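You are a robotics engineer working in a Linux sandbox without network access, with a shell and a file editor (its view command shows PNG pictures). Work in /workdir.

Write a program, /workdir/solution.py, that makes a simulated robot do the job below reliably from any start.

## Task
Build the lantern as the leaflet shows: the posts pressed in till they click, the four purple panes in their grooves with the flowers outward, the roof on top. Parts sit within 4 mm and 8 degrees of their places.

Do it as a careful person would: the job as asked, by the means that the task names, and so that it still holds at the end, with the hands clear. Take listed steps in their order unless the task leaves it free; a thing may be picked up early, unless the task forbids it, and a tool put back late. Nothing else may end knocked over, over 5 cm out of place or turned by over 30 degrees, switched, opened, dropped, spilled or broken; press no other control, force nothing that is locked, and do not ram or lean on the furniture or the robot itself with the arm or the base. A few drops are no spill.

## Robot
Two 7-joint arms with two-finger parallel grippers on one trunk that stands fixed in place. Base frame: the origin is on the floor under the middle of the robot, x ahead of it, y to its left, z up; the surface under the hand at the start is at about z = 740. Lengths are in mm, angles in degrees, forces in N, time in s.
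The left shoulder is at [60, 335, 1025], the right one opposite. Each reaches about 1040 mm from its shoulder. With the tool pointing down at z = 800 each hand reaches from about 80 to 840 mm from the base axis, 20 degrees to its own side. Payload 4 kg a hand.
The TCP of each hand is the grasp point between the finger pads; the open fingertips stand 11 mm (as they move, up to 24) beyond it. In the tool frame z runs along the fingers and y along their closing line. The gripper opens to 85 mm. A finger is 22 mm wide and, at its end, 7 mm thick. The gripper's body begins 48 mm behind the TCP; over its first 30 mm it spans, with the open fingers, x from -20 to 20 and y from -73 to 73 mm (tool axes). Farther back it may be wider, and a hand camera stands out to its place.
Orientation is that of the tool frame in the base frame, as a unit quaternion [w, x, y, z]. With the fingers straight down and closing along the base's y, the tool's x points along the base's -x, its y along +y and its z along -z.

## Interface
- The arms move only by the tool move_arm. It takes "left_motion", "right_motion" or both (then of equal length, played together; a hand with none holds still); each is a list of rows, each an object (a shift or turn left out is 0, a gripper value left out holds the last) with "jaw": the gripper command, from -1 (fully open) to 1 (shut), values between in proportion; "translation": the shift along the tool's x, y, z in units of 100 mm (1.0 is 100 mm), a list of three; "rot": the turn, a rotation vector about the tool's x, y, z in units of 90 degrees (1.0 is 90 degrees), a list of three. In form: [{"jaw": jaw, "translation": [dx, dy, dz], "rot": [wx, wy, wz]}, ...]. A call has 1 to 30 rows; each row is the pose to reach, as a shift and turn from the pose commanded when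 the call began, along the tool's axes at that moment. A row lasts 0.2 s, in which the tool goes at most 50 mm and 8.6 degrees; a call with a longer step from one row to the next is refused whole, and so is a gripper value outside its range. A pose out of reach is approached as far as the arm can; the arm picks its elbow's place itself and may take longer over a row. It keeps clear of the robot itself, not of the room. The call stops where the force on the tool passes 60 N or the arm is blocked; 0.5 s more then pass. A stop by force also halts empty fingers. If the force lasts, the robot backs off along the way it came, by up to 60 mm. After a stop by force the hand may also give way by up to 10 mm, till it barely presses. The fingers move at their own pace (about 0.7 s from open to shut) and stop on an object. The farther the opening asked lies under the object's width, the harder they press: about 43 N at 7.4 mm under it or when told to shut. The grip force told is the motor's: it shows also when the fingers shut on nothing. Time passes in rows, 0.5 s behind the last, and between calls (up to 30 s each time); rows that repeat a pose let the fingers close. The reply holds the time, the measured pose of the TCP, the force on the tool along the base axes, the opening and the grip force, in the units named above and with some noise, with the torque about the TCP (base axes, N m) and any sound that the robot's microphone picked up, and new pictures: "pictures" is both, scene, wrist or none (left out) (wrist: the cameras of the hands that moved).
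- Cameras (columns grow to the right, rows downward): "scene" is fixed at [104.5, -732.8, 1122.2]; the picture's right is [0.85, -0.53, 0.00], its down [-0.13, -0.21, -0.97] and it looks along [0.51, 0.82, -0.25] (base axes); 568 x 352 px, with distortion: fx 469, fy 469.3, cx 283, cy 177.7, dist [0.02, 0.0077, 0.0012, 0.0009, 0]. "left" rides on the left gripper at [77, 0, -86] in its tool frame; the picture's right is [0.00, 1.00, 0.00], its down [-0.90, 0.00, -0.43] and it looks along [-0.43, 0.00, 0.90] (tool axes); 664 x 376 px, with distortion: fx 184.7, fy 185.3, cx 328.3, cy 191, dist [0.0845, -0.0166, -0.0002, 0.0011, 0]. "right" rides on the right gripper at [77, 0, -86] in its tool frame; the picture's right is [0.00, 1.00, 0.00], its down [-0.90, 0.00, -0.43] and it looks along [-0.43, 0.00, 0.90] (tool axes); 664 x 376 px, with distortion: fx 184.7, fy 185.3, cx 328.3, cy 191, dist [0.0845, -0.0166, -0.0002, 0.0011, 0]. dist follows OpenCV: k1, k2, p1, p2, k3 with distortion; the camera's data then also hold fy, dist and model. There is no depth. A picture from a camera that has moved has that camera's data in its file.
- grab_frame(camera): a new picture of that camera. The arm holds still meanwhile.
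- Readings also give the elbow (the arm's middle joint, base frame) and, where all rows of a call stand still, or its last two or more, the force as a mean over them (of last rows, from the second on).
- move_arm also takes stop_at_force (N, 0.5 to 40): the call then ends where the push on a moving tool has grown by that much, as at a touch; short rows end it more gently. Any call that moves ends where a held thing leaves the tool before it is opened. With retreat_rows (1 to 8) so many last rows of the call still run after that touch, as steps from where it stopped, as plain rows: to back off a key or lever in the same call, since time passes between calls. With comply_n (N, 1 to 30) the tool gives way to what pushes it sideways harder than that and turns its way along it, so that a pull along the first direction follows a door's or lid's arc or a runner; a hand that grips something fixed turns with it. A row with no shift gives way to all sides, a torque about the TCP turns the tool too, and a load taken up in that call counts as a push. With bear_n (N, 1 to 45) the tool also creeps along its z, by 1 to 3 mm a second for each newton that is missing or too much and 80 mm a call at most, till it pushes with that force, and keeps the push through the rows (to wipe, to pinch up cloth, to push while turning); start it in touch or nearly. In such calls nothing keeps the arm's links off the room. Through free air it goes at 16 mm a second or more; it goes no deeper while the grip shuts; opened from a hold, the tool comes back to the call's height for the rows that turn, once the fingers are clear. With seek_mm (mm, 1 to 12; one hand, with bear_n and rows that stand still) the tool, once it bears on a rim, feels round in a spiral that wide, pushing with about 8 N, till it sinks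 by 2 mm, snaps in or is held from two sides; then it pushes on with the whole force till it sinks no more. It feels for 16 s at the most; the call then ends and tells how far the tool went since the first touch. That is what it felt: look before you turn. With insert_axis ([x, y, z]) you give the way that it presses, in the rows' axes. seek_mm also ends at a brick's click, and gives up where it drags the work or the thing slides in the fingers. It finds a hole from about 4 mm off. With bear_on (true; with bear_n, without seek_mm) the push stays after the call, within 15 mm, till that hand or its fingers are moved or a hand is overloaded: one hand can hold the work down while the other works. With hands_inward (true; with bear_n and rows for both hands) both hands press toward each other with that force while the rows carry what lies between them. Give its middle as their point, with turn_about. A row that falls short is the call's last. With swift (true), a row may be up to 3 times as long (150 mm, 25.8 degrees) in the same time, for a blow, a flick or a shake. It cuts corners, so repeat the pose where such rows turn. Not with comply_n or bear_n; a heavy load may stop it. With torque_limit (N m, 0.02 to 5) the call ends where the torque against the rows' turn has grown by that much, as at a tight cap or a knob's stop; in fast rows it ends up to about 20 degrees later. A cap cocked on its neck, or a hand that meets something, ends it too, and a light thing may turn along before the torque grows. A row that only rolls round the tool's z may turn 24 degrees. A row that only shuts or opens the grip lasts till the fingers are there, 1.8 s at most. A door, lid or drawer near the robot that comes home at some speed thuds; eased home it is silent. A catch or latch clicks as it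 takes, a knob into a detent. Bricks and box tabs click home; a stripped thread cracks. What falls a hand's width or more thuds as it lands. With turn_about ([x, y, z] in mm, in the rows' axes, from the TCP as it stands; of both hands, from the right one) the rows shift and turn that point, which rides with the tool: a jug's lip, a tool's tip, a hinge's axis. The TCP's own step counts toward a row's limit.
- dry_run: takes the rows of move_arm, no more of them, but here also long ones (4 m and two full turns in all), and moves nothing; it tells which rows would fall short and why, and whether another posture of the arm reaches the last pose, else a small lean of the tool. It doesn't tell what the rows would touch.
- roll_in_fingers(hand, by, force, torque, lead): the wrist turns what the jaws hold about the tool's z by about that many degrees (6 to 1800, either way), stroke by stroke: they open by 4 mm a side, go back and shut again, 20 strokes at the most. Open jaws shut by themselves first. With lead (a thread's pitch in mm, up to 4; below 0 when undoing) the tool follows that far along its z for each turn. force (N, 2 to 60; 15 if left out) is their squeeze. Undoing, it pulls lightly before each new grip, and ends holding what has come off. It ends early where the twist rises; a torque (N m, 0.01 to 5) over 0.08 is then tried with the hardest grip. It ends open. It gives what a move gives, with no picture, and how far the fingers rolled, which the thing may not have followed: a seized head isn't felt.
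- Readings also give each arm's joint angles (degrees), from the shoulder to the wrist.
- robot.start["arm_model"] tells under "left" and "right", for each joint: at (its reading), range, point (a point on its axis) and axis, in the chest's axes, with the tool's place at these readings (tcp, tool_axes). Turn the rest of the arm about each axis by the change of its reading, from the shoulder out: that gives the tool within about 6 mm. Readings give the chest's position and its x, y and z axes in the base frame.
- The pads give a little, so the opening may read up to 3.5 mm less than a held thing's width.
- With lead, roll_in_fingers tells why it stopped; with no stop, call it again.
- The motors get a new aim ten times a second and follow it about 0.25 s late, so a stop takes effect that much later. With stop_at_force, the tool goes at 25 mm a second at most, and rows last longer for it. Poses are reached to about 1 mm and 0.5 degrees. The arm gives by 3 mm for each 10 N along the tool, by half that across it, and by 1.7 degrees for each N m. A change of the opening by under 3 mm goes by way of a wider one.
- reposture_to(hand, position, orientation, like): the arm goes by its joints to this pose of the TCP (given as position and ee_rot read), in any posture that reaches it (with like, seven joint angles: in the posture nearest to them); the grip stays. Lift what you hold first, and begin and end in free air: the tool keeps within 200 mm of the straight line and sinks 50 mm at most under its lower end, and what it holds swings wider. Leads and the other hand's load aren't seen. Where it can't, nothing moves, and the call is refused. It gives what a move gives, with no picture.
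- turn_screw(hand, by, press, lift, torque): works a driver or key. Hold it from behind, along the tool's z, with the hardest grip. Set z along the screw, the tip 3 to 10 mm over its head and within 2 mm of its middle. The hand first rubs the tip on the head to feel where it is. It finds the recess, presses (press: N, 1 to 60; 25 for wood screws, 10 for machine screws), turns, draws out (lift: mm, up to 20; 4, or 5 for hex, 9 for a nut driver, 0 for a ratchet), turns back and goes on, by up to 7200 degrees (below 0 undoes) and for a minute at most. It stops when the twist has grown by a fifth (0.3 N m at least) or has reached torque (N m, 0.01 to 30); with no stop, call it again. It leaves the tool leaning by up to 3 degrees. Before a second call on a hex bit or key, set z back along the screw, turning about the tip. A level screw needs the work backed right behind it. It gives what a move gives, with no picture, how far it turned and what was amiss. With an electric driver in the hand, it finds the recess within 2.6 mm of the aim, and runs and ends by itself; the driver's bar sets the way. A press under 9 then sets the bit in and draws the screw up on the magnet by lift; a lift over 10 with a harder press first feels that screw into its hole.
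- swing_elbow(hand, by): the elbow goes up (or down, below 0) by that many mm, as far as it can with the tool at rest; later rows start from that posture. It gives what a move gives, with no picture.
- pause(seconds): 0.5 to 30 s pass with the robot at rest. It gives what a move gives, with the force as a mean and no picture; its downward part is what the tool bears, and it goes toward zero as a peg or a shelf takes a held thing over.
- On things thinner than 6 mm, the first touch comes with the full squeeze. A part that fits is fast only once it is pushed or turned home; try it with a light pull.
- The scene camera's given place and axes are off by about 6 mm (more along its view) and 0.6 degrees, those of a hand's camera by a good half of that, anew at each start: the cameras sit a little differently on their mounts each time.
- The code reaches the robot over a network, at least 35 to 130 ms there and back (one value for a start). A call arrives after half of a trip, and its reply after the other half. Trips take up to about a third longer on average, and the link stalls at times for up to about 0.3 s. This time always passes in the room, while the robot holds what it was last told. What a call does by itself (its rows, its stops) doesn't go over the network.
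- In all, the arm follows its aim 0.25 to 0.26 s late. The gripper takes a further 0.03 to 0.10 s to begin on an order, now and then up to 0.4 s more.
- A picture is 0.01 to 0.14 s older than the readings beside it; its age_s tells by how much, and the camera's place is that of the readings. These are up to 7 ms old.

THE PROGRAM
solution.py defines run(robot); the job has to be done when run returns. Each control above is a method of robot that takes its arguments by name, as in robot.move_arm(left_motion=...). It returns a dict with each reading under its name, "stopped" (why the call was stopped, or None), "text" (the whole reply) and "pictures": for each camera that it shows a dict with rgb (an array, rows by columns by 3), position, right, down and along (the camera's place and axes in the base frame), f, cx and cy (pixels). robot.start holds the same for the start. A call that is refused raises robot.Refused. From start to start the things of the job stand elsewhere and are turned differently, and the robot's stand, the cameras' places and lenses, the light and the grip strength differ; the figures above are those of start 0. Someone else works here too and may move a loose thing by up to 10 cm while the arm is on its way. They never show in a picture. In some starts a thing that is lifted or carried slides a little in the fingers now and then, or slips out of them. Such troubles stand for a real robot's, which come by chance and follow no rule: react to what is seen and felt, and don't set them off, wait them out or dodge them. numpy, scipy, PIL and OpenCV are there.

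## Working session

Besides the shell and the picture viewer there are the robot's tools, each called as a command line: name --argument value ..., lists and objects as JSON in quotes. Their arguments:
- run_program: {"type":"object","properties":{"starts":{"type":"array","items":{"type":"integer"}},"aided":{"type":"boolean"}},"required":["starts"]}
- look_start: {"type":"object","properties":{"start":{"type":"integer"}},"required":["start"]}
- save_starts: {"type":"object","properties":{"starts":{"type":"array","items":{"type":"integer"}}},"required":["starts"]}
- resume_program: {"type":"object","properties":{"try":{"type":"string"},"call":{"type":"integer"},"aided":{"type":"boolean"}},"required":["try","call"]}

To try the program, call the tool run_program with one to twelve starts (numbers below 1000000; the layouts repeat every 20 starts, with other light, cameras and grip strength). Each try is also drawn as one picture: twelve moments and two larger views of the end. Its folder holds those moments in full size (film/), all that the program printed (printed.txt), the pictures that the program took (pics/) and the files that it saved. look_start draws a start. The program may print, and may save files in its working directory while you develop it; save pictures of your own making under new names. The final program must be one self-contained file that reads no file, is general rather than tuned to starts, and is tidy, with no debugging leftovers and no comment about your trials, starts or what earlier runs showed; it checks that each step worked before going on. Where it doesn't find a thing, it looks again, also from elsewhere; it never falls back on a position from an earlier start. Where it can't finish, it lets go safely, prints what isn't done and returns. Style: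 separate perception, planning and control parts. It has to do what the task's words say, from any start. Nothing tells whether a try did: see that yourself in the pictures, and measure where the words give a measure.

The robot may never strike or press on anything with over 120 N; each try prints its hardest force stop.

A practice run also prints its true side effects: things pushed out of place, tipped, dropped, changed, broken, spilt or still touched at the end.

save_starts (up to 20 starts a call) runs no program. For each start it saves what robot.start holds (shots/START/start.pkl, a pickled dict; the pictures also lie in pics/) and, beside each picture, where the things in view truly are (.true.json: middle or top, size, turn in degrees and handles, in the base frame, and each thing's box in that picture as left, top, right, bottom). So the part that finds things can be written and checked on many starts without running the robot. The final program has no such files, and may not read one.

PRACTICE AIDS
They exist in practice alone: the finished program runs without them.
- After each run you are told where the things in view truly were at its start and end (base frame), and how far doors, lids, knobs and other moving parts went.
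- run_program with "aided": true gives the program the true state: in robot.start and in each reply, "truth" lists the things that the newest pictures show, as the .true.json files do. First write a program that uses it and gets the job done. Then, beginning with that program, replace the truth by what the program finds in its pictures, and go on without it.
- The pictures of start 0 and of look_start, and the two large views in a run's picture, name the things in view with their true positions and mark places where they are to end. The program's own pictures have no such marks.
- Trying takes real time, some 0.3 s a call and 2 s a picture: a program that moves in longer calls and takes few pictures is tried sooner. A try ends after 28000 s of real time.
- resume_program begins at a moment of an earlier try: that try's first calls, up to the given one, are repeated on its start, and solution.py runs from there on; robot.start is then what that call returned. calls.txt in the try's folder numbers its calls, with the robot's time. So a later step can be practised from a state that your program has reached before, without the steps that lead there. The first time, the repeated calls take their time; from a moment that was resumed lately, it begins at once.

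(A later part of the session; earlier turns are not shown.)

```bash
cd /workdir; cat src/c_find.py src/d_plan.py src/e_ctl.py
```

```text
# =============================================================================
# Perception: finding parts anywhere on the table
# =============================================================================

CELL = 3.0
WHOLE_TABLE = ((120, -620), (900, 820))


class Chart:
    """The colours that the views show in level slices over a piece of the table."""

    def __init__(self, views, area=WHOLE_TABLE, covers=()):
        self.views = views
        self.masks = [v.open_area(covers) for v in views]
        xs, ys = (np.arange(low, high, CELL) for low, high in zip(*area))
        self.places = np.stack(np.meshgrid(xs, ys, indexing="ij"), -1)
        self._images, self._slices = {}, {}

    def layers(self, colours, height):
        """For each view, the likeness to the colours at this height, and where it sees at all."""
        if colours not in self._images:
            self._images[colours] = [v.likeness(v.rgb, colours) * m for v, m in zip(self.views, self.masks)]
        points = np.dstack([self.places, np.full(self.places.shape[:2], TABLE_Z + height)])
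        maps = [np.float32(v.project(points)) for v in self.views]
        return [np.array([cv2.remap(image, pixels, None, cv2.INTER_LINEAR) for image, pixels in zip(images, maps)])
                for images in (self._images[colours], self.masks)]

    def slice(self, colours, height):
        if (colours, height) not in self._slices:
            likeness, seen = self.layers(colours, height)
            self._slices[colours, height] = (likeness.sum(0) + .03) / (seen.sum(0) + .1)
        return self._slices[colours, height]

    def match(self, template, yaw):
        """The score of the template at each place; it lists weight, colours, height and footprint."""
        span = np.arange(-36, 37) * CELL
        x, y = np.moveaxis(np.stack(np.meshgrid(span, span, indexing="ij"), -1) @ rotation(yaw * Z)[:2, :2], -1, 0)
        score = 0
        for weight, colours, height, footprint in template:
            kernel = np.float32(footprint(x, y))
            score = score + weight * cv2.filter2D(self.slice(colours, height), -1, kernel / kernel.sum(),
                                                  borderType=cv2.BORDER_CONSTANT)
        return score

    def best_places(self, template, yaws, least, count=8, spacing=18):
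        """The score, place and yaw of the template's best matches."""
        scores = np.array([self.match(template, yaw) for yaw in yaws])
        best, found = scores.max(0), []
        while len(found) < count and best.max() > least:
            i, j = np.unravel_index(best.argmax(), best.shape)
            found.append((best[i, j], self.places[i, j], yaws[scores[:, i, j].argmax()]))
            best[np.linalg.norm(self.places - self.places[i, j], axis=2) < spacing] = -1
        return found


def round_patch(inner, outer):
    return lambda x, y: (np.hypot(x, y) >= inner) & (np.hypot(x, y) <= outer)


def square_patch(inner, outer):
    return lambda x, y: (np.maximum(abs(x), abs(y)) >= inner) & (np.maximum(abs(x), abs(y)) <= outer)


def strip_patch(half_length, half_width):
    return lambda x, y: (abs(x) <= half_length) & (abs(y) <= half_width)


def plate_template(height):
    return [(.8, "brown", height, square_patch(66, 78)), (.2, "brown", height, square_patch(30, 66)),
            (-.8, "brown", height, square_patch(83, 95))]


def chord(height):
    return strip_patch(np.sqrt((PANE_RADIUS - 2) ** 2 - height ** 2), CELL / 2 + .1)


# How to look for a shape: its colour template, the yaws to try, the height of its origin over
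# the table, the least score and support, and how far off a match may be.
Search = namedtuple("Search", "template yaws height score support spread")
KNOB_PATCH = KNOB_TOP + 2, round_patch(0, 9)
SEARCHES = {
    BASE.name: Search(plate_template(16) + [(.3, "brass wood white", 22, round_patch(18, 24)),
                                            (-.8, "wood amber", *KNOB_PATCH)],
                      range(0, 90, 5), BASE_HEIGHT, .58, .35, (6, 6, .1, .01, .01, 4)),
    ROOF.name: Search(plate_template(13) + [(.3, "wood amber", *KNOB_PATCH), (-.3, "brown", *KNOB_PATCH)],
                      range(0, 90, 5), 6, .65, .6, (6, 6, 3, 2, 2, 4)),
    POST.name: Search([(.15, "wood", h, round_patch(0, 6)) for h in (18, 60, 100, 135)]
                      + [(.6, "brass", POST_TOP_IN_HOLDER + 4, round_patch(0, CELL + .1)),
                         (.5, "slate", BOARD_HEIGHT, round_patch(24, 36))],
                      [0], POST_TOP_IN_HOLDER, .7, .6, (3, 3, .3, .1, .1, 15)),
    CANDLE.name: Search([(.7, "white", 24, round_patch(8, 15)),
                         (.3, "wood brass amber", 36, round_patch(0, CELL + .1)),
                         (-1.5, "white purple", 10, round_patch(32, 46))],
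                        [0], 4, .42, .6, (4, 4, 4, 10, 10, .01)),
    SHADE.name: Search([(1 / 3, "amber", h, round_patch(0, 22)) for h in (14, 34, 56)]
                       + [(-.3, "amber", 34, round_patch(45, 55))],
                       [0], 4, .35, .55, (5, 5, 4, 6, 6, .01)),
    PANE.name: Search([(weight, colours, PANE_MIDDLE_IN_HOLDER + h, chord(h)) for h in (-36, -18, 10, 36, 52)
                       for weight, colours in ((.2, "purple red"), (-.1, "wood slate"))]
                      + [(-.4, "purple red", PANE_MIDDLE_IN_HOLDER + 66, chord(30))],
                      range(0, 180, 6), PANE_MIDDLE_IN_HOLDER, .1, .58, (5, 4, .5, .7, .01, 4))}


def around(point, reach):
    return point[:2] - reach, point[:2] + reach


def find_one(views, shape, area, covers):
    search = SEARCHES[shape.name]
    for _, place, yaw in Chart(views, area, covers).best_places(search.template, search.yaws, search.score):
        guess = upright([*place, TABLE_Z + search.height], yaw)
        guess = fit(views, shape.edges, guess, search.spread, covers).pose
        result = fit(views, shape.edges, guess, np.array(search.spread) / 2, covers, reach=6)
        if result.support > search.support:
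            return Part(shape, result.pose)
    return None


def find(views, shape, covers=(), count=1):
    """Up to so many parts of the shape; those of a kind stand on one board."""
    parts, area = [], WHOLE_TABLE
    while len(parts) < count:
        part = find_one(views, shape, area, [*covers, *parts])
        if part is None:
            break
        parts.append(part)
        area = around(parts[0].pose.t, 300)
    return parts


def colour_share(views, points, colours, covers=()):
    """The mean likeness to the colours at those of the points that the views show."""
    values = [v.likeness(v.sample(v.project(points)[None])[0], colours)[v.shows(points, covers)] for v in views]
    values = np.concatenate(values)
    return float(values.mean()) if len(values) > 5 else 0.0


def flower_vote(views, pane, covers=()):
    """Above zero if the pane's y stands out of its purple face, below zero if out of the red one."""
    ring = np.vstack([circle(radius, 0, DARK).points for radius in (14, 55)])
    points, vote = pane(ring @ rotation(90 * X).T), 0.0
    for view in views:
        facing = unit(view.eye().t - pane.t) @ pane.R[:, 1]
        vote += facing * (colour_share([view], points, "purple", covers) - colour_share([view], points, "red", covers))
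    return vote


def bare_table(views, base):
    """A chart and its mask of where the table is bare or under the base."""
    chart = Chart(views, around(base.t, 330))
    likeness, seen = chart.layers("wood", 0)
    bare = np.any((likeness > .5) & (seen > .9), 0)
    local = base.inverse()(np.dstack([chart.places, np.full(bare.shape, base.t[2])]))
    bare |= np.abs(local[..., :2]).max(-1) < PLATE_HALF + 6
    return chart.places, ndimage.binary_closing(bare, iterations=2)

# =============================================================================
# Planning
# =============================================================================

def tool_pose(position, yaw, lean=(0, 0, 0)):
    return Pose(position, rotation(lean) @ rotation(yaw * Z) @ DOWN)


def yaw_and_lean(tool):
    """Splits a tool's orientation into a yaw and a lean from straight down."""
    lean = unit(np.cross(-Z, tool.R[:, 2])) * angle_between(-Z, tool.R[:, 2])
    return heading((rotation(-lean) @ tool.R @ DOWN)[:, 0]), lean


class Workspace:
    """What one arm reaches, and how its last joint has to stand for a pose."""

    def __init__(self, start, side):
        model = start["arm_model"][side]
        chest = Pose(start["chest position"], np.array(start["chest axes"], float).T)
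        shoulder, elbow, wrist = (np.array(model["point"][k], float) for k in (1, 3, 5))
        upper, fore = np.linalg.norm(elbow - shoulder), np.linalg.norm(wrist - elbow)
        fold = np.radians(model["range"][3][1])
        self.sign = 1 if side == "left" else -1
        self.shoulder = chest(shoulder)
        self.hand_length = float(np.linalg.norm(np.array(model["tcp"]) - wrist))
        self.farthest = upper + fore - 10
        self.nearest = np.sqrt(upper ** 2 + fore ** 2 + 2 * upper * fore * np.cos(fold)) + 8

    def to_wrist(self, tool):
        return tool.t - self.hand_length * tool.R[:, 2] - self.shoulder

    def margin(self, tool):
        """How far inside the arm's reach the pose lies."""
        stretch = np.linalg.norm(self.to_wrist(tool))
        return min(self.farthest - stretch, stretch - self.nearest)

    def headroom(self, tool):
        """How much higher the tool could go from this pose."""
        v = self.to_wrist(tool)
        return np.sqrt(max(self.farthest ** 2 - v[0] ** 2 - v[1] ** 2, 0)) - v[2]

    def roll(self, tool):
        """The last joint's angle for the pose, roughly."""
        return wrap(180 - self.sign * (yaw_and_lean(tool)[0] - heading(self.to_wrist(tool))))

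    def unwound_yaw(self, tool, roll=None):
        """The tool's yaw, counted so that the last joint never passes its stop."""
        roll = self.roll(tool) if roll is None else roll
        rough = heading(self.to_wrist(tool)) + self.sign * (180 - roll)
        return rough + wrap(yaw_and_lean(tool)[0] - rough)

    def strain(self, tool):
        """A cost that is high near the arm's limits and lowest with the camera to the side."""
        roll = self.roll(tool)
        return (max(0, abs(roll) - 140) * 1.5 + max(0, 8 - self.margin(tool)) * 3
                + abs(roll - 100) / 100)


def clearance(tool, opening, obstacles):
    """The least distance from the hand to the obstacle points."""
    if not len(obstacles):
        return np.inf
    local = tool.inverse()(obstacles)
    return min(np.linalg.norm(np.maximum(np.maximum(low - local, local - high), 0), axis=1).min()
               for low, high in map(np.array, hand_boxes(opening)))


def route(space, start, goal, height):
    """Waypoints up, across at the height or as near it as the arm reaches, and down."""
    height = max(height, goal.t[2])
    count = max(1, int(np.linalg.norm((goal.t - start.t)[:2]) / 35))
    points = []
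    for share in np.linspace(0, 1, count + 1):
        point = start.t + share * (goal.t - start.t)
        room = min(space.headroom(Pose(point, end.R)) for end in (start, goal))
        point[2] = min(max(height, start.t[2]) if share == 0 else height, point[2] + max(room, 0))
        points.append((point, share))
    return points + [(goal.t, 1.0)]


# =============================================================================
# Control
# =============================================================================

class Trouble(Exception):
    """A step did not go as planned."""


class Lost(Trouble):
    """The part is no longer in the fingers."""


class Hand:
    """One arm with its gripper and camera. All moves start from the measured pose."""

    def __init__(self, robot, side):
        self.robot, self.side = robot, side
        self.space = Workspace(robot.start, side)
        self.mount = Mount()
        self.holding = None
        self._note(robot.start)

    def _note(self, reply):
        w, x, y, z = reply[f"{self.side}_ee_rot"]
        self.reply = reply
        self.pose = Pose(reply[f"{self.side}_position"], Rotation.from_quat([x, y, z, w]).as_matrix())
        self.opening = reply[f"{self.side}_width"]
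        self.force = np.array(reply.get(f"{self.side}_mean force", reply[f"{self.side}_force"]))
        self.roll = reply[f"{self.side}_joint angles"][6]

    def _send(self, poses, opening=None, **options):
        """Plays the poses as one call; tells whether it ran to its end."""
        inverse = self.pose.inverse()
        rows = []
        for pose in poses:
            step = inverse @ pose
            rows.append({"translation": (step.t / 100).tolist(), "rot": (rotation_vector(step.R) / 90).tolist()})
            if opening is not None:
                rows[-1]["jaw"] = float(np.clip(1 - 2 * opening / FULL_OPENING, -1, 1))
        self._note(self.robot.move_arm(**{f"{self.side}_motion": rows}, **options))
        stopped = self.reply["stopped"]
        if stopped and "left the tool" in stopped:
            raise Lost(stopped)
        return not stopped

    def _rows(self, waypoints, goal, pace):
        """Poses a row apart through the waypoints, each a point and a share of the turn to the goal."""
        first = np.r_[self.space.unwound_yaw(self.pose, self.roll), yaw_and_lean(self.pose)[1]]
        last = np.r_[self.space.unwound_yaw(goal), yaw_and_lean(goal)[1]]
        if self.pose.angle(goal) < 20 and self.pose.distance(goal) < 150:
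            last[0] = first[0] + wrap(last[0] - first[0])
        states = np.array([np.r_[self.pose.t, first]]
                          + [np.r_[point, first + share * (last - first)] for point, share in waypoints])
        steps = np.diff(states, axis=0)
        lengths = np.maximum(np.linalg.norm(steps[:, :3], axis=1) / pace,
                             np.linalg.norm(steps[:, 3:], axis=1) / 7.5)
        poses = []
        for state, step, length in zip(states, steps, lengths):
            count = int(np.ceil(length - .05))
            for k in range(1, count + 1):
                s = state + step * k / count
                poses.append(tool_pose(s[:3], s[3], s[4:]))
        return poses or [goal]

    def _follow(self, poses, opening=None, picture=False, **options):
        for k in range(0, len(poses), 22):
            rows, is_last = poses[k:k + 22], k + 22 >= len(poses)
            if is_last and picture:
                options["pictures"] = "wrist"
            if not self._send(rows + rows[-1:] * (2 if is_last and picture else 1), opening, **options):
                return False
        return True

    def _arrive(self, poses, opening, picture):
        if not self._follow(poses, opening, picture):
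            raise Trouble(f"the {self.side} arm was stopped: {self.reply['stopped']}")
        if self.pose.distance(poses[-1]) > 10 or self.pose.angle(poses[-1]) > 5:
            raise Trouble(f"the {self.side} arm fell short of its goal")
        return self._view() if picture else None

    def _view(self):
        return View(self.reply["pictures"][self.side], self.pose.t, self.opening, self.mount)

    def go(self, goal, pace=40, opening=None, picture=False):
        """Straight to the goal; gives the view from there if asked for one."""
        return self._arrive(self._rows([(goal.t, 1.0)], goal, pace), opening, picture)

    def travel(self, goal, height, opening=None, picture=False):
        """To the goal by way of a safe height."""
        waypoints = route(self.space, self.pose, goal, height)
        return self._arrive(self._rows(waypoints, goal, 40), opening, picture)

    def look(self):
        return self._arrive([self.pose], None, True)

    def settle(self, goal, tolerance, tries=5):
        """Corrects the pose till it is within the tolerance across."""
        for _ in range(tries):
            self.go(goal, pace=12)
            if np.linalg.norm((self.pose.t - goal.t)[:2]) < tolerance:
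                break

    def feel(self, offset, force, pace):
        """Moves by the offset till the push has grown by the force; tells whether it touched."""
        count = int(np.ceil(np.linalg.norm(offset) / pace))
        poses = [self.pose.shifted(np.array(offset) * k / count) for k in range(1, count + 1)]
        return not self._follow(poses, stop_at_force=force)

    def press(self, force, rows=5, **options):
        """Pushes straight down with the force."""
        self._send([self.pose] * rows, bear_n=force, **options)

    def set_opening(self, opening):
        self._send([self.pose] * 3, opening)

    def take_posture(self, goal):
        """Goes to the goal with the elbow up."""
        x, y, z, w = Rotation.from_matrix(goal.R).as_quat()
        bearing = -self.space.sign * heading(self.space.to_wrist(goal))
        self._note(self.robot.reposture_to(
            hand=self.side, position=goal.t.tolist(), orientation=[w, x, y, z],
            like=[bearing, 5, 0, 100, 0, 75, self.space.roll(goal)]))
```

```bash
cd /workdir; cat dev/job1.py dev/job2.py dev/wrap.py dev/off.py dev/layouts.py dev/t5.py dev/t7.py dev/pics.py dev/tl.py
```

```text
CALLS,SECS=330,1300
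def true(robot,name):
    out=[]
    for t in robot.start['truth']:
        if t['name']==name: out.append(t)
    return out
def pick_yaw(hand,poses): return min(poses,key=hand.space.strain)
def park(h): return tool_pose([340,420*h.space.sign,1080],75*h.space.sign)
def run(robot):
    L,R=Hand(robot,'left'),Hand(robot,'right')
    for h in (R,L):
        h.take_posture(park(h));dbg('park',h.pose,h.reply[h.side+'_joint angles'])
    b=true(robot,'lantern base')[0];base=upright([*b['centre'][:2],758],b['yaw'])
    SV={}
    for h in (R,L):
        s=h.space.sign
        if s>0: pts=[([480,450,1085],90),([480,230,1085],90),([440,40,1085],10)]
        else: pts=[([380,-280,1085],-90),([600,-280,1040],-90),([500,-100,1085],-90)]
        V=[h.go(tool_pose(p,y),picture=True) for p,y in pts]
        az=heading(base.t-h.space.shoulder)
        for rel,lean in ((70,18),(170,0),(280,18)):
            g=tool_pose([0,0,0],az+s*rel,-lean*direction(az+90))
            g.t=base.t+[0,0,0]-200*unit(g.R@[-.25,0,1])-g.R@CAMERA_PLACE
            V.append(h.go(g,picture=True));dbg('cal',h.pose,h.reply[h.side+'_joint angles'])
        bb,sup=calibrate(V,base);dbg(h.side,bb,h.mount.error,np.array(sup));SV[h.side]=V
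        if h is R: h.travel(park(h),1000)
    base=bb
    posts=[upright([*t['centre'][:2],884],t['yaw']) for t in true(robot,'grooved post')]
    socks=sorted(corners(),key=lambda c:-np.linalg.norm((base(c)-L.space.shoulder)[:2]))
    placed=[]
    BS=(5,5,.05,.02,.02,4)
    def hold_fit(v,model,held,sp):
        f=fit([v],model,v.tool@held,sp,reach=8);return v.tool.inverse()@f.pose,f.support
    def covers(extra=()): return [(base@Pose(c+POST_BODY*Z),POST_BOXES) for c in placed]+list(extra)
    def refit(v,extra=()):
        f=fit([v],base_edges,base,BS,covers(extra));dbg(' base',f.pose,f.support,len(f.probes[0].points));return f.pose
    def rep(tag,h): dbg(tag,h.pose,'F',h.force,'w',h.opening,h.reply['stopped'])
    for c,post in zip(socks,posts):
        grip=Pose([0,0,-12],DOWN)
        post=min((post@turn(90*k*Z) for k in range(4)),key=lambda p:L.space.strain(p@grip))
        v=L.travel((post@grip).shifted(60*Z),950,opening=38,picture=True)
        f=fit([v],post_edges,post,(3,3,.5,.3,.3,3));post=f.pose;dbg('post',post,f.support)
        g=upright(post.t,post.yaw)@grip
        L.go(g.shifted(3*Z));L.settle(g,1.0,2);L.set_opening(0);rep('grip',L)
        held=L.pose.inverse()@post
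        v=L.look();held,s=hold_fit(v,post_edges,held,(1,.5,.5,.3,.5,1));dbg(' held',held,rotation_vector(DOWN@held.R),s)
        v=L.go(L.pose.shifted(25*Z),pace=8,picture=True);rep('lift',L)
        held,s=hold_fit(v,post_edges,held,(2,.5,2,.5,2,1));dbg(' held',held,rotation_vector(DOWN@held.R),s)
        k=min(range(4),key=lambda k:L.space.strain(base@upright(c+POST_BODY*Z,90*k)@held.inverse()))
        seat=lambda:base@upright(c+POST_BODY*Z,90*k)@held.inverse()
        v=L.travel(seat().shifted(25*Z),1040,picture=True)
        held,s=hold_fit(v,post_edges,held,(2,.5,2,.5,2,1));dbg(' held',held,rotation_vector(DOWN@held.R),s)
        base=refit(v,[(v.tool@held,POST_BOXES)])
        L.settle(seat().shifted(15*Z),.6);dbg(' settled',L.pose.t-seat().t)
        t=L.feel(-19*Z,8,1.5);rep(' feel',L);dbg(' rel',L.pose.t-seat().t,t)
        if 'snap' not in L.reply['text']:
            t=L.feel(-8*Z,15,1.5);rep(' feel2',L);dbg(' rel',L.pose.t-seat().t,t)
        L.set_opening(38)
        v=L.go(L.pose.shifted(60*Z),picture=True);placed.append(c)
        base=refit(v)
        f=fit([v],post_edges,base@Pose(c+POST_BODY*Z),(2,2,3,1,1,2));dbg(' post in base',base.inverse()@f.pose,f.support)
    for name,model,zoff,gz,w,sp in (('battery candle',candle_edges,20,29,55,(4,4,1,3,3,.01)),('amber shade',shade_edges,30,50,72,(4,4,1,3,3,.01))):
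        t=true(robot,name)[0];grip=Pose([0,0,gz],DOWN)
        obj=min((upright(np.array(t['centre'])-zoff*Z,a) for a in range(0,360,10)),key=lambda p:L.space.strain(p@grip))
        v=L.travel((obj@grip).shifted(70*Z),950,opening=w,picture=True)
        f=fit([v],model,obj,sp);obj=upright(f.pose.t,obj.yaw);dbg(name,f.pose,f.support)
        L.go((obj@grip).shifted(3*Z),pace=20);L.settle(obj@grip,1,2);L.set_opening(0);rep('grip',L)
        held=L.pose.inverse()@obj
        v=L.go(L.pose.shifted(25*Z),pace=8,picture=True)
        held,s=hold_fit(v,model,held,(2,.5,2,.5,2,.01));dbg(' held',held,rotation_vector(DOWN@held.R),s)
        k=min(range(4),key=lambda k:L.space.strain(base@upright([0,0,0],90*k)@held.inverse()))
        seat=lambda:base@upright([0,0,0],90*k)@held.inverse()
        v=L.travel(seat().shifted(55*Z),970,picture=True)
        held,s=hold_fit(v,model,held,(2,.5,2,.5,2,.01));dbg(' held',held,rotation_vector(DOWN@held.R),s)
        base=refit(v)
        L.go(seat().shifted(25*Z),pace=15)
        L.settle(seat().shifted(9*Z),.5);dbg(' settled',L.pose.t-seat().t)
        t=L.feel(-14*Z,3,1.2);rep(' feel',L);dbg(' rel',L.pose.t-seat().t,t)
        L.set_opening(w)
        v=L.go(L.pose.shifted(70*Z),pace=20,picture=True);base=refit(v)
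        f=fit([v],model,base,(2,2,3,3,3,.01));dbg(' in base',base.inverse()@f.pose,f.support)
    L.travel(tool_pose(base.t+[0,250,260],90+0,[0,0,0]),1000)
    L.go(tool_pose(base.t+[-130,200,260],30,[-15,-10,0]))
    ks=sorted(range(4),key=lambda k:-(base.R@direction(90*k))[0])
    for k,t in zip(ks,true(robot,'purple pane')):
        pane=upright(np.array(t['centre']),t['yaw']+180)
        if pane.R[0,1]>0: pane=pane@turn(180*Z)
        target=lambda:base@upright(SOCKET_OFFSET*direction(90*k)+60*Z,90*k-90)
        grip=min((upright([0,0,45],a)@Pose(R=DOWN) for a in (0,180)),key=lambda g:R.space.strain(pane@g)+R.space.strain(target()@g))
        v=R.travel((pane@grip).shifted(60*Z+55*pane.R[:,1]),950,opening=26,picture=True)
        f=fit([v],pane_edges,pane,(3,3,1,1,.01,3));pane=f.pose;dbg('pane',pane,f.support)
        g=upright(pane.t,pane.yaw)@grip
        R.go(g.shifted(50*Z));R.go(g.shifted(3*Z),pace=20);R.settle(g,1,2);R.set_opening(0);rep('grip',R)
        held=R.pose.inverse()@upright(pane.t,pane.yaw);held=Pose([held.t[0],0,held.t[2]],grip.inverse().R)
        v=R.go(R.pose.shifted(30*Z),pace=8,picture=True)
        seat=lambda:target()@held.inverse()
        v=R.travel(seat().shifted(100*Z),1020,picture=True);base=refit(v)
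        L.look()
        R.settle(seat().shifted(90*Z),.6);dbg(' settled',R.pose.t-seat().t)
        t=R.feel(-45*Z,5,3);rep(' feel',R);dbg(' rel',R.pose.t-seat().t,t)
        if not t: t=R.feel(-38*Z,5,5);rep(' feel',R);dbg(' rel',R.pose.t-seat().t,t)
        if not t: t=R.feel(-14*Z,4,1.2);rep(' feel',R);dbg(' rel',R.pose.t-seat().t,t)
        R.set_opening(22)
        v=R.go(R.pose.shifted(70*Z),pace=20,picture=True);base=refit(v)
    R.travel(park(R),1000)
    t=true(robot,'lantern roof')[0];grip=Pose([0,0,49],DOWN)
    obj=min((upright(np.array(t['centre'])-23*Z,t['yaw']+90*k) for k in range(4)),key=lambda p:L.space.strain(p@grip))
    v=L.travel((obj@grip).shifted(80*Z),980,opening=50,picture=True)
    f=fit([v],roof_edges,obj,(3,3,2,1,1,3));obj=f.pose;dbg('roof',obj,f.support)
    L.go((obj@grip).shifted(3*Z),pace=20);L.settle(obj@grip,1,2);L.set_opening(0);rep('grip',L)
    held=L.pose.inverse()@obj
    v=L.go(L.pose.shifted(30*Z),pace=8,picture=True)
    held,s=hold_fit(v,roof_edges,held,(2,1,2,1,2,2));dbg(' held',held,rotation_vector(DOWN@held.R),s)
    k=min(range(4),key=lambda k:L.space.strain(base@upright(POST_BODY*Z,90*k)@held.inverse()))
    seat=lambda:base@upright(POST_BODY*Z,90*k)@held.inverse()
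    side=min((seat().R[:,1]*a for a in (-1,1)),key=lambda d:d@(base.t-L.space.shoulder))
    v=L.travel(seat().shifted(35*Z+170*side),970,picture=True);base=refit(v,[(v.tool@held,[((-80,-80,0),(80,80,10))])])
    v=L.go(seat().shifted(30*Z),picture=True)
    held,s=hold_fit(v,roof_edges,held,(2,1,2,1,2,2));dbg(' held',held,rotation_vector(DOWN@held.R),s)
    L.settle(seat().shifted(13*Z),.5);dbg(' settled',L.pose.t-seat().t)
    t=L.feel(-18*Z,4,1.2);rep(' feel',L);dbg(' rel',L.pose.t-seat().t,t)
    L.set_opening(50)
    v=L.go(L.pose.shifted(80*Z),pace=20,picture=True)
    f=fit([v],roof_edges,base@Pose(POST_BODY*Z),(2,2,3,2,2,2));dbg(' in base',base.inverse()@f.pose,f.support)
    L.travel(tool_pose(base.t+[-130,200,260],30,[-15,-10,0]),1000,picture=True)
CALLS,SECS=40,400
def park(h): return tool_pose([340,420*h.space.sign,1080],75*h.space.sign)
def run(robot):
    L,R=Hand(robot,'left'),Hand(robot,'right')
    for h in (R,L):
        h.take_posture(park(h))
    for h in (R,L):
        s=h.space.sign
        if s>0: pts=[([400,480,1085],90),([600,330,1060],90),([400,200,1085],90),([480,50,1050],30)]
        else: pts=[([330,-280,1085],-90),([600,-280,1060],-90),([480,-50,1050],-30)]
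        V=[h.go(tool_pose(p,y),picture=True) for p,y in pts]
        b=[t for t in h.reply['truth'] if t['name']=='lantern base'][0];base=upright([*b['centre'][:2],758],b['yaw'])
        az=heading(base.t-h.space.shoulder)
        for rel,lean in ((70,20),(170,10),(270,20)):
            g=tool_pose([0,0,0],az+s*rel,-lean*direction(az+90))
            g.t=base.t+[0,0,0]-225*unit(g.R@[-.25,0,1])-g.R@CAMERA_PLACE
            V.append(h.go(g,picture=True));dbg('cal',h.pose,h.reply[h.side+'_joint angles'],h.space.margin(g))
        bb,sup=calibrate(V,base);dbg(h.side,bb,h.mount.error,np.array(sup))
        h.travel(park(h),1000)

# ---- development wrapper
import time as _time, pickle as _pickle, traceback as _tb
np.set_printoptions(precision=2, suppress=True, linewidth=200)
class _Budget(BaseException): pass
class _Proxy:
    def __init__(s, robot, calls, secs):
        s._r = robot; s.start = robot.start; s.Refused = robot.Refused
        s.log = [('start', {}, s._strip(robot.start))]; s.n = 0; s.calls = calls; s.end = _time.time() + secs
    def _strip(s, o):
        o = dict(o)
        if o.get('pictures'):
            o['pictures'] = {c: {k: (cv2.imencode('.png', v)[1] if k == 'rgb' else v) for k, v in p.items()} for c, p in o['pictures'].items()}
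        return o
    def __getattr__(s, name):
        f = getattr(s._r, name)
        def g(**kw):
            s.n += 1
            if s.n > s.calls or _time.time() > s.end: raise _Budget()
            o = f(**kw); s.last = o
            s.log.append((name, kw, s._strip(o) if isinstance(o, dict) else o))
            if isinstance(o, dict) and ('heard' in o.get('text', '') or o.get('stopped')):
                dbg('  >>', *[l for l in o['text'].split('\n') if 'heard' in l], (o.get('stopped') or '').replace('the force on the tool changed by as much as was asked', 'TOUCH').split(';')[0])
            return o
        return g
PX = [None]; _F = open('dbg.txt', 'w')
def dbg(*a):
    p = PX[0]
    print('[%d %.0f]' % (p.n, getattr(p, 'last', p.start).get('time', 0)), *[('(%s y%.1f t%.1f)' % (np.round(x.t, 1), x.yaw, x.tilt) if isinstance(x, Pose) else round(float(x), 2) if isinstance(x, (float, np.floating)) else x) for x in a], file=_F, flush=True)
_run = run
def run(robot):
    p = PX[0] = _Proxy(robot, CALLS, SECS); t = _time.time()
    try: _run(p)
    except _Budget: print('BUDGET')
    except Exception: print(_tb.format_exc())
    _pickle.dump(p.log, open('log.pkl', 'wb'))
    dbg('calls', p.n, 'wall', round(_time.time() - t), 'cpu', round(_time.process_time()))
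import sys,pickle,glob,json,time
sys.path.insert(0,'/workdir')
from mont import mont
def load_src(*names):
    src=''.join(open(f'/workdir/src/{n}.py').read() for n in names)
    exec(compile(src,'src','exec'),globals())
def draw(view,fits,scale=2,crop=None):
    im=cv2.resize(view.rgb[...,::-1].astype(np.uint8),None,fx=scale,fy=scale,interpolation=cv2.INTER_CUBIC)
    pts=[]
    for f in fits:
        for p in f.probes:
            if p.view is view and len(p.points):
                off,fd=p.peaks();px=view.project(f.pose(p.points));pts.append(px)
                for q,o,g in zip(px,off,fd):
                    cv2.circle(im,tuple(int(v) for v in np.rint(((q+.5)*scale-.5)*8)),8,(0,255,0) if g and abs(o)<1 else (255,0,255),-1,cv2.LINE_AA,3)
    if crop and pts:
        c=(np.vstack(pts).min(0)+np.vstack(pts).max(0))/2*scale
        im=cv2.getRectSubPix(im,(crop,crop),tuple(np.rint(c).astype(float)))
    return im
def P(p): return f'{np.round(p.t,1)} yaw {p.yaw:.1f} tilt {p.tilt:.1f}'
def load_log(run):
    return pickle.load(open(f'/workdir/runs/{run}/log.pkl','rb'))
def views_of(log,mounts):
    V={}
    for i,(m,kw,o) in enumerate(log):
        if i and isinstance(o,dict):
            for c,p in (o.get('pictures') or {}).items():
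                if c in mounts:
                    p=dict(p,rgb=cv2.imdecode(p['rgb'],1))
                    v=View(p,np.array(o[c+'_position']),o[c+'_width'],mounts[c]);v.side=c;v.i=i;v.truth=o.get('truth');V[i]=v
    return V
def tr(log,name,i=0): return [t for t in log[i][2]['truth'] if name in t['name']]
def calibrated(run):
    log=load_log(run);e,t,y=pickle.load(open(f'/workdir/dev/cal_{run}.pkl','rb'))
    M={'left':Camera(),'right':Camera()}
    for k in M: M[k].error=e[k]
    return log,views_of(log,M),upright(t,y)
def overlay(view,model,pose,half=50,scale=5,covers=(),centre=None):
    p=Probe(view,model,pose,3,covers)
    c=np.rint(view.project(pose(centre)) if centre is not None else (p.pixels.min(0)+p.pixels.max(0))/2)
    im=cv2.getRectSubPix(view.rgb[...,::-1].astype(np.uint8),(2*half+1,2*half+1),tuple(c))
    im=cv2.resize(im,None,fx=scale,fy=scale,interpolation=cv2.INTER_CUBIC)
    off,fd=p.peaks()
    for q,o,g in zip(p.pixels,off,fd):
        q=(q-c+half+.5)*scale-.5
        cv2.circle(im,tuple(int(v) for v in np.rint(q*8)),10,(0,255,0) if g and abs(o)<1 else (255,0,255),-1,cv2.LINE_AA,3)
    return im
import re,os
def survey_run(s):
    run=glob.glob(f'/workdir/runs/00[89]_start{s}')[0];log=pickle.load(open(run+'/log.pkl','rb'))
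    M={'left':Camera(),'right':Camera()};V=views_of(log,M)
    txt=open(run+'/dbg.txt').read() if os.path.exists(run+'/dbg.txt') else open(run+'/printed.txt').read()
    E={k:np.array(re.search(r'\] '+k+r' \(.*?\) \[(.*?)\]',txt).group(1).split(),float) for k in M}
    T={}
    for m,kw,o in log:
        for t in o.get('truth') or []:
            if not any(np.linalg.norm(np.subtract(t['centre'],u['centre']))<5 for u in T.get(t['name'],[])): T.setdefault(t['name'],[]).append(t)
    return [v for v in V.values() if v.side=='left'],[v for v in V.values() if v.side=='right'],M,E,T
import json,numpy as np
def layout(i):
    d={}
    for c in ['scene','left','right']:
        for t in json.load(open(f'/workdir/shots/{i}/pics/000_{c}.true.json'))['things']:
            d[(t['name'],tuple(t['centre']))]=t
    o={}
    for t in d.values(): o.setdefault(t['name'],[]).append(t)
    return o
if __name__=='__main__':
  Ls,Rs=np.array([60,335]),np.array([60,-335])
  for i in range(20):
    o=layout(i);b=o['lantern base'][0];c=np.array(b['centre'][:2]);y=b['yaw']
    u=lambda a:np.array([np.cos(np.radians(a)),np.sin(np.radians(a))])
    so=[c+91.5*u(y+45+90*k) for k in range(4)];si=[c+64.7*u(y+90*k) for k in range(4)]
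    f=lambda P,S:sorted(int(np.linalg.norm(np.array(p)[:2]-S)) for p in P)
    g=lambda n:[t['centre'] for t in o[n]]
    print(i,'sockL',f(so,Ls)[2:],'sideR',f(si,Rs)[2:],'cL',f([c],Ls),'cR',f([c],Rs),'roofL',f(g('lantern roof'),Ls),'paneR',f(g('purple pane'),Rs)[3:],'postR',f(g('grooved post'),Rs),'cand',f(g('battery candle'),Ls),'shade',f(g('amber shade'),Ls))
exec(open('/workdir/dev/off.py').read())
load_src('a_head','b_see','c_find')
np.set_printoptions(precision=1,suppress=True,linewidth=200)
NAMES={'base':('lantern base',BASE,7),'roof':('lantern roof',ROOF,-23),'post':('grooved post',POST,63.5),'candle':('battery candle',CANDLE,-20),'shade':('amber shade',SHADE,-30),'pane':('purple pane',PANE,0)}
for n in sys.argv[1].split(','):
  tn,shape,dz=NAMES[n];print(n);t0=time.time()
  for s in eval(sys.argv[2]):
    L,R,M,E,T=survey_run(s);M['left'].learn_table(L[:4]);M['right'].learn_table(R[:3])
    if n!='base':
        for k in M: M[k].error=E[k]
    V=R[:3] if n=='pane' else L[:4]
    out=[]
    t=T['lantern base'][0];cov=[] if n=='base' else [Part(BASE,upright(np.add(t['centre'],[0,0,7]),t['yaw']))]
    F=find(V,shape,cov,count=len(T[tn]))
    ds=[min(np.linalg.norm(f.pose([0,0,-dz])-t['centre']) for t in T[tn]) for f in F]
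    if n=='pane': ds+=[flower_vote(V,f.pose,[p for p in F if p is not f])*np.sign(-f.pose.R[0,1]) for f in F]
    print(s,'OK' if len(F)==len(T[tn]) and max(ds)<9 else 'BAD',np.array(ds),end=' | ')
  print(time.time()-t0)
exec(open('/workdir/dev/off.py').read())
load_src('a_head','b_see','c_find')
ims=[]
for s in (20,22,25,30,28,35):
    L,R,M,E,T=survey_run(s);M['left'].learn_table(L[:4])
    for k in M: M[k].error=E[k]
    t=T['amber shade'][0];c=upright(np.add(t['centre'],[0,0,-30]))
    f=find(L[:4],SHADE)[0];print(s,(f.pose.t-c.t).round(1),round(f.pose.tilt,1))
    vs=sorted([v for v in L if v.shows(c([[0,0,60],[0,0,0]])).all()],key=lambda v:np.linalg.norm(v.eye().t-c.t))
    ims+=[overlay(v,shade_edges,c,28,5) for v in (vs[0],vs[-1])]
mont(ims,4,'v/a.png')
import pickle,sys,cv2,numpy as np
sys.path.insert(0,'/workdir')
from mont import mont
# usage: run out cols scale idx...   (idx may be a:b)
log=pickle.load(open(sys.argv[1]+'/log.pkl','rb'))
ims=[]
idx=[]
for a in sys.argv[5:]:
    idx+=list(range(*map(int,a.split(':')))) if ':' in a else [int(a)]
for i in idx:
    o=log[i][2]
    if isinstance(o,dict):
      for c,p in (o.get('pictures') or {}).items():
        im=cv2.imdecode(p['rgb'],1)[...,::-1].copy()
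        cv2.putText(im,f'{i}{c[0]}',(4,16),0,.55,(0,0,255),2);ims.append(im)
mont(ims,int(sys.argv[3]),sys.argv[2],float(sys.argv[4]))
import pickle,sys,numpy as np
# timeline of true moves
log=pickle.load(open(sys.argv[1]+'/log.pkl','rb'));names=sys.argv[2].split(',')
last={}
for i,(m,kw,o) in enumerate(log):
    if not isinstance(o,dict): continue
    for n in names:
        ts=[t for t in o.get('truth') or [] if n in t['name']]
        if not ts: continue
        cur=sorted((tuple(t['centre']),t['yaw'],t['tilt']) for t in ts)
        new=[c for c in cur if not any(np.linalg.norm(np.array(c[0])-l[0])<2.5 and abs(c[1]-l[1])<2.5 for l in last.get(n,[]))]
        if new: print(i,o.get('time'),n,new,'L',o['left_position'],'R',o['right_position'])
        last[n]=last.get(n,[])+new
```

```bash
cd /workdir; ls runs/007_start0 runs/007_start0/film start0/pics; cat mont.py; head -c 5000 runs/007_start0/printed.txt
```

```text
runs/007_start0:
calls.txt
film
film.png
log.pkl
pics
printed.txt
solution.py

runs/007_start0/film:
00_0s.png
01_29s.png
02_50s.png
03_72s.png
04_90s.png
05_117s.png
06_143s.png
07_184s.png
08_216s.png
09_268s.png
10_314s.png
11_379s.png

start0/pics:
000_left.json
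000_left.png
000_right.json
000_right.png
000_scene.json
000_scene.png
import sys,cv2,numpy as np
def mont(files,cols,out,scale=1):
    ims=[cv2.imread(f) if isinstance(f,str) else f for f in files]
    ims=[cv2.resize(i,None,fx=scale,fy=scale,interpolation=cv2.INTER_CUBIC if scale>1 else cv2.INTER_AREA) for i in ims]
    h=max(i.shape[0] for i in ims);w=max(i.shape[1] for i in ims)
    rows=(len(ims)+cols-1)//cols
    M=np.zeros((rows*h,cols*w,3),np.uint8)
    for k,i in enumerate(ims):
        M[k//cols*h:k//cols*h+i.shape[0],k%cols*w:k%cols*w+i.shape[1]]=i
    cv2.imwrite(out,M)
if __name__=='__main__':
    mont(sys.argv[4:],int(sys.argv[2]),sys.argv[1],float(sys.argv[3]))
[1 4] park ([ 339.8 -420.4 1080.4] y105.0 t179.7) [-24.0, -2.0, -5.8, 102.1, 0.0, 79.8, 123.2]
[2 6] park ([ 339.5  420.4 1080.1] y-104.8 t180.0) [-20.0, -2.1, -1.7, 102.2, -0.1, 79.8, 123.1]
[6 15] cal ([536.9 -26.3 865.3] y144.9 t162.0) [17.7, 36.6, -21.4, 97.3, 22.7, 31.6, 95.0]
[7 19] cal ([522.9  -4.2 865.2] y45.5 t179.7) [37.0, 43.8, 3.6, 75.5, -2.6, 60.7, 12.3]
[8 23] cal ([502.9  19.  861. ] y-63.5 t161.8) [57.5, 36.7, 29.2, 99.5, -32.8, 33.0, -74.5]
[8 23] right ([542.9  14.4 754.7] y-48.9 t0.0) [ 4.    1.46  6.09 -0.19  0.19 -0.17] [0.93 1.   0.76 0.95 0.82 0.96]
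[14 42] cal ([537.6  51.  862.8] y-142.9 t162.0) [19.6, 34.6, -14.5, 100.3, 14.9, 28.7, 101.4]
[15 46] cal ([520.   33.2 865.9] y-44.0 t179.6) [40.0, 41.8, 12.6, 80.0, -9.3, 59.3, 18.3]
[16 50] cal ([503.9   7.4 863.4] y65.9 t161.6) [60.7, 36.3, 36.8, 102.9, -40.5, 33.7, -67.7]
[16 50] left ([542.   14.2 759.2] y-49.0 t0.0) [-0.16  2.54 -5.01 -0.11  0.07  0.01] [0.   0.62 0.95 0.93 0.87 0.86]
[18 59] post ([414.4 373.4 884.2] y83.1 t0.1) 0.92
[22 64] grip ([413.7 372.7 872.6] y-96.9 t179.7) F [-0.05  0.02  0.08] w 18.2 None
[23 65]  held ([ -0.5  -0.2 -11.6] y180.0 t179.9) [-0.1   0.05  0.03] 0.89
[24 67] lift ([412.9 371.9 896.4] y-96.9 t179.7) F [-0.02 -0.21 -0.04] w 18.2 None
[24 67]  held ([  0.3  -0.1 -12.1] y179.8 t179.8) [-0.11  0.17  0.24] 0.86
[25 72]  held ([  0.7  -0.1 -12.6] y179.6 t179.9) [0.01 0.09 0.37] 0.93
[25 72]  base ([542.1  14.5 759.2] y-49.1 t0.0) 0.86 227
[30 78]  settled [ 0.47 -0.51 14.71]
   >> 31 ['heard: snap'] 
[31 81]  feel ([634.9   8.9 869.5] y-139.8 t180.0) F [-1.   0.3  3.4] w 18.2 None
[31 81]  rel [ 0.97  0.29 -1.09] False
[33 84]  base ([542.5  14.5 759.2] y-49.1 t0.0) 0.82 224
[33 84]  post in base ([ 64.8  64.6 125.4] y-0.5 t0.1) 1.0
[34 88] post ([405.2 298.3 884.1] y83.7 t0.1) 0.97
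[37 92] grip ([405.7 297.8 872.7] y-96.3 t179.8) F [-0.29  0.17  0.08] w 18.0 None
[38 93]  held ([ -0.4  -0.1 -11.5] y179.7 t179.8) [0.2  0.12 0.29] 0.92
[39 95] lift ([406.1 298.3 897.7] y-96.3 t179.8) F [-0.39  0.05 -0.11] w 18.0 None
[39 95]  held ([  0.3  -0.1 -11.8] y179.7 t179.7) [0.26 0.05 0.35] 0.83
[40 100]  held ([  0.8  -0.2 -12.1] y179.5 t179.7) [ 0.26 -0.04  0.46] 0.92
[40 100]  base ([543.2  14.8 759.2] y-49.1 t0.0) 0.95 119
[42 102]  settled [ 0.15  0.28 14.98]
[43 105]  feel ([537.3 -76.1 870.8] y-139.8 t179.7) F [-0.5  0.2  2.9] w 18.0 None
[43 105]  rel [ 0.05 -0.22 -0.32] False
   >> 44 ['heard: snap'] 
[44 107]  feel2 ([536.8 -76.  869.5] y-139.8 t179.7) F [-1.7  1.5 12.7] w 18.0 None
[44 107]  rel [-0.45 -0.12 -1.62] False
[46 111]  base ([542.8  14.8 759.2] y-49.3 t0.0) 0.98 131
[46 111]  post in base ([ 64.9 -64.8 125.1] y-0.2 t0.1) 0.99
[47 115] post ([488.5 364.3 884.2] y83.9 t0.0) 0.96
[50 119] grip ([488.2 364.2 871.9] y-96.0 t179.8) F [ 0.01  0.18 -0.12] w 17.8 None
[51 120]  held ([  0.2  -0.2 -12.3] y-180.0 t179.8) [ 0.14 -0.11 -0.01] 0.89
[52 122] lift ([488.8 363.5 895.8] y-96.0 t179.8) F [-0.1   0.01  0.01] w 17.8 None
[52 122]  held ([  0.9  -0.2 -12.6] y179.9 t179.8) [ 0.13 -0.11  0.14] 0.93
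[53 126]  held ([  1.2  -0.1 -13. ] y179.8 t179.8) [ 0.12 -0.13  0.18] 0.92
[53 126]  base ([542.2  14.5 759.2] y-49.1 t0.0) 0.93 187
[58 131]  settled [ 0.65  0.18 14.41]
   >> 59 ['heard: snap'] 
[59 134]  feel ([550.2 107.  869. ] y-139.4 t179.7) F [-1.2 -0.9  5.7] w 17.8 None
[59 134]  rel [ 0.55  0.38 -1.19] False
[61 138]  base ([542.3  15.2 759.2] y-49.2 t0.0) 0.93 182
[61 138]  post in base ([-64.2  64.3 124.6] y-0.3 t0.2) 0.99
[62 141] post ([479.9 290.1 884.1] y83.8 t0.1) 0.89
[66 146] grip ([480.1 291.3 872.5] y-96.0 t179.9) F [-0.05  0.16 -0.11] w 18.1 None
[67 148]  held ([  1.4  -0.1 -11.7] y-179.9 t179.8) [ 0.16 -0.18 -0.09] 0.87
[68 150] lift ([480.6 292.4 898.8] y-96.0 t179.9) F [-0.18 -0.3  -0.38] w 18.1 None
[68 150]  held ([  2.2  -0.2 -11.8] y-180.0 t179.8) [ 0.19 -0.08 -0.04] 0.91
[69 154]  held ([  3.3  -0.2 -12.3] y-180.0 t179.6) [ 0.21 -0.35 -0.02] 0.92
[69 154]  base ([543.   14.9 759.2] y-49.0 t0.0) 1.0 86
[72 157]  settled [ 0.08  0.09 14.49]
   >> 73 ['heard: snap'] 
[73 160]  feel ([453.6  24.2 869.3] y-138.5 t179.5) F [ 0.5 -0.7  4.1] w 18.1 None
[73 160]  rel [-0.42  0.79 -1.61] False
[75 164]  base ([542.5  15.1 759.2] y-49.3 t0.0) 0.98 120
[75 164]  post in base ([-64.4 -64.9 125.4] y0.3 t0.1) 0.98
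[76 166] battery candle ([383.6 111.6 740. ] y40.0 t1.3) 0.96
[79 171] grip ([383.7 111.4 769.1] y-140.1 t179.7) F [-0.33 -0.08  0.01] w 36.8 None
[80 172]  held ([ 0.7 -0.2 27.1] y179.9 t179.8) [-0.17  0.11  0.12] 0.76
[81 176]  held ([ 1.2 -0.3 26.5] y179.9 t179.8) [-0.15  0.1   0.12] 0.72
[81 176]  base ([542.3  15.4 759.2] y-49.2 t0.0) 0.88 131
[85 181]  settled [ 0.2  -0.29  9.23]
   >> 86 [] stopped in row 11 (left hand): the force on the tool changed by as much as was asked; the commanded pose now lies on the row's line, as far along as the tool got
[86 184]  feel ([544.   15.7 787.2] y-139.3 t179.7) F [-0.1  0.1  0.6] w 36.8 stopped in row 11 (left hand): the fo
```

View /workdir/start0/pics/000_scene.png

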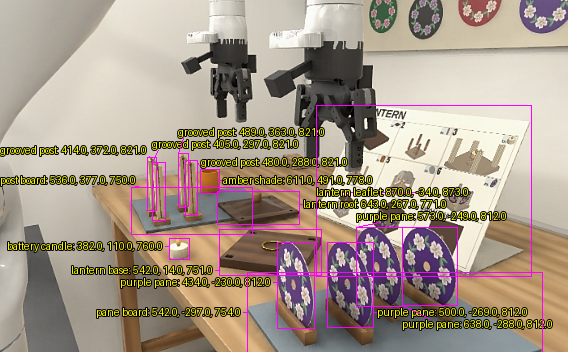

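```bash
cd /workdir; python3 - <<'E'
import pickle
log=pickle.load(open('runs/007_start0/log.pkl','rb'))
o=log[31][2]
print([k for k in o]); print(o['text'][:1500])
print(log[0][2]['arm_model']['left']['range'])
import numpy as np
m=log[0][2]['arm_model']['left']
print(np.linalg.norm(np.subtract(m['tcp'],m['point'][5])))
print(log[0][2]['truth'][0])
E
sed -n '86,200p' runs/007_start0/printed.txt | cut -c1-130 | grep -v ' base ' | head -70
```

```text
['stopped', 'text', 'time', 'left_position', 'left_ee_rot', 'left_force', 'left_torque', 'left_width', 'left_gripper_force', 'left_joint angles', 'left_elbow', 'right_position', 'right_ee_rot', 'right_force', 'right_torque', 'right_width', 'right_gripper_force', 'right_joint angles', 'right_elbow', "left joints allow a turn about the tool's z of", 'chest position', 'chest axes', 'heard', 'truth', 'pictures']
time: 81.1
left_position: [634.9, 8.9, 869.5]
left_ee_rot: [0.0, -0.344, 0.939, 0.0]
left_force: [-1.0, 0.3, 3.4]
left_torque: [0.1, 0.02, -0.01]
left_width: 18.2
left_gripper_force: 42.6
left_joint angles: [31.2, 56.9, 6.2, 46.9, -5.3, 76.3, 113.1]
left_elbow: [366.0, 151.1, 1256.1]
right_position: [341.5, -421.6, 1082.6]
right_ee_rot: [0.002, 0.607, 0.795, -0.002]
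right_force: [0.3, 0.6, 0.6]
right_torque: [0.07, -0.01, -0.03]
right_width: 85.3
right_gripper_force: 0.1
right_joint angles: [36.6, -5.1, 50.7, 102.9, 4.3, 80.3, 118.5]
right_elbow: [39.4, -353.4, 1440.7]
left joints allow a turn about the tool's z of: [70.0, -310.0]
chest position: [0.0, 0.1, 1024.8]
chest axes: [[1.0, 0.0, 0.0001], [0.0, 1.0, 0.0], [-0.0001, 0.0, 1.0]]
heard: snap
[[-175.0, 175.0], [-126.0, 126.0], [-175.0, 175.0], [2.0, 145.0], [-175.0, 175.0], [-117.0, 117.0], [-175.0, 175.0]]
309.50006462034867
{'name': 'lantern base', 'centre': [542.0, 14.0, 751.0], 'size': [160.0, 160.0, 23.0], 'yaw': -49.0, 'tilt': 0, 'foot_top_z': [740.0, 763.0]}
[103 221] pane ([ 433.2 -230.   811.6] y82.3 t0.4) 0.94
[108 228] grip ([ 433.5 -229.9  856.8] y82.5 t179.7) F [ 0.74 -0.28 -0.05] w 1.0 None
[116 242]  settled [ 0.03 -0.56 90.01]
   >> 117 [] stopped in row 8 (right hand): the force on the tool changed by as much as was asked; the commanded pose now lies on 
[117 244]  feel ([596.4  56.4 939. ] y-50.2 t179.5) F [-0.6  1.2 -1.1] w 1.0 stopped in row 8 (right hand): the force on the tool 
[117 244]  rel [ 0.53  0.34 74.61] True
[120 251] pane ([ 498.4 -268.8  811.5] y82.4 t0.5) 0.95
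[124 256] grip ([ 498.8 -268.8  856.7] y-97.5 t179.8) F [ 0.39 -0.28  0.1 ] w 1.3 None
[133 272]  settled [ 0.44 -0.02 90.18]
[134 276]  feel ([589.4 -33.6 908.1] y40.3 t179.6) F [ 0.4 -0.9 -0.3] w 1.3 None
[134 276]  rel [-0.26  0.18 43.68] False
[135 278]  feel ([589.4 -33.7 871.6] y40.3 t179.6) F [ 0.5 -0.4 -0.5] w 1.3 None
[135 278]  rel [-0.26  0.08  7.18] False
   >> 136 [] stopped in row 10 (right hand): the force on the tool changed by as much as was asked; the commanded pose now lies on
[136 281]  feel ([589.8 -33.3 862.6] y40.4 t179.6) F [-0.2 -0.9  0.4] w 1.3 stopped in row 10 (right hand): the force on the tool 
[136 281]  rel [ 0.14  0.48 -1.82] True
[139 287] pane ([ 571.7 -248.8  811.5] y82.4 t0.0) 0.92
[143 292] grip ([ 572.3 -248.9  856.9] y82.0 t179.6) F [ 0.01 -0.03  0.05] w 1.5 None
[151 305]  settled [-0.67 -0.02 89.49]
[152 309]  feel ([514.5  56.8 908.6] y41.4 t179.6) F [ 0.9  0.9 -0.1] w 1.5 None
[152 309]  rel [ 0.33  0.38 43.99] False
[153 311]  feel ([513.9  57.  871. ] y41.4 t179.6) F [ 0.2 -0.3 -0.3] w 1.5 None
[153 311]  rel [-0.27  0.58  6.39] False
   >> 154 [] stopped in row 10 (right hand): the force on the tool changed by as much as was asked; the commanded pose now lies on
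[154 314]  feel ([514.5  56.9 862.9] y41.4 t179.6) F [-0.6  0.7  0.3] w 1.5 stopped in row 10 (right hand): the force on the tool 
[154 314]  rel [ 0.33  0.48 -1.71] True
[157 320] pane ([ 637.5 -287.8  811.4] y82.3 t0.0) 0.95
[161 326] grip ([ 637.8 -288.6  856.1] y82.1 t179.8) F [0.4  0.02 0.11] w 1.3 None
[166 335]  settled [-0.13 -0.25 89.39]
[167 339]  feel ([512.7 -31.5 906.7] y129.2 t179.7) F [-0.5  0.4 -1.1] w 1.3 None
[167 339]  rel [-0.03 -1.45 42.79] False
[168 341]  feel ([511.8 -31.4 868.8] y129.2 t179.7) F [-1.   0.2  0. ] w 1.3 None
[168 341]  rel [-0.93 -1.35  4.89] False
   >> 169 [] stopped in row 10 (right hand): the force on the tool changed by as much as was asked; the commanded pose now lies on
[169 344]  feel ([512.6 -31.2 861.8] y129.2 t179.8) F [-0.1 -1.   0.6] w 1.3 stopped in row 10 (right hand): the force on the tool
[169 344]  rel [-0.13 -1.15 -2.11] True
[173 356] roof ([643.2 266.6 748.7] y84.8 t0.1) 0.83
[177 361] grip ([643.6 266.4 798.7] y-94.9 t179.8) F [ 0.18 -0.11  0.19] w 25.0 None
[178 363]  held ([-0.5  0.1 50.3] y-179.8 t179.6) [-0.39  0.01 -0.23] 0.93
[180 369]  held ([-0.5  0.2 50.4] y-179.7 t179.4) [-0.58  0.05 -0.29] 0.86
[182 371]  settled [-0.1   0.4  12.61]
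   >> 183 [] stopped in row 9 (left hand): the force on the tool changed by as much as was asked; the commanded pose now lies on t
[183 374]  feel ([567.5  31.1 939.8] y-141.7 t179.3) F [-1.1  0.9  0. ] w 25.0 stopped in row 9 (left hand): the force on the tool
[183 374]  rel [0.2  1.4  6.21] True
calls 186 wall 292 cpu 6
```

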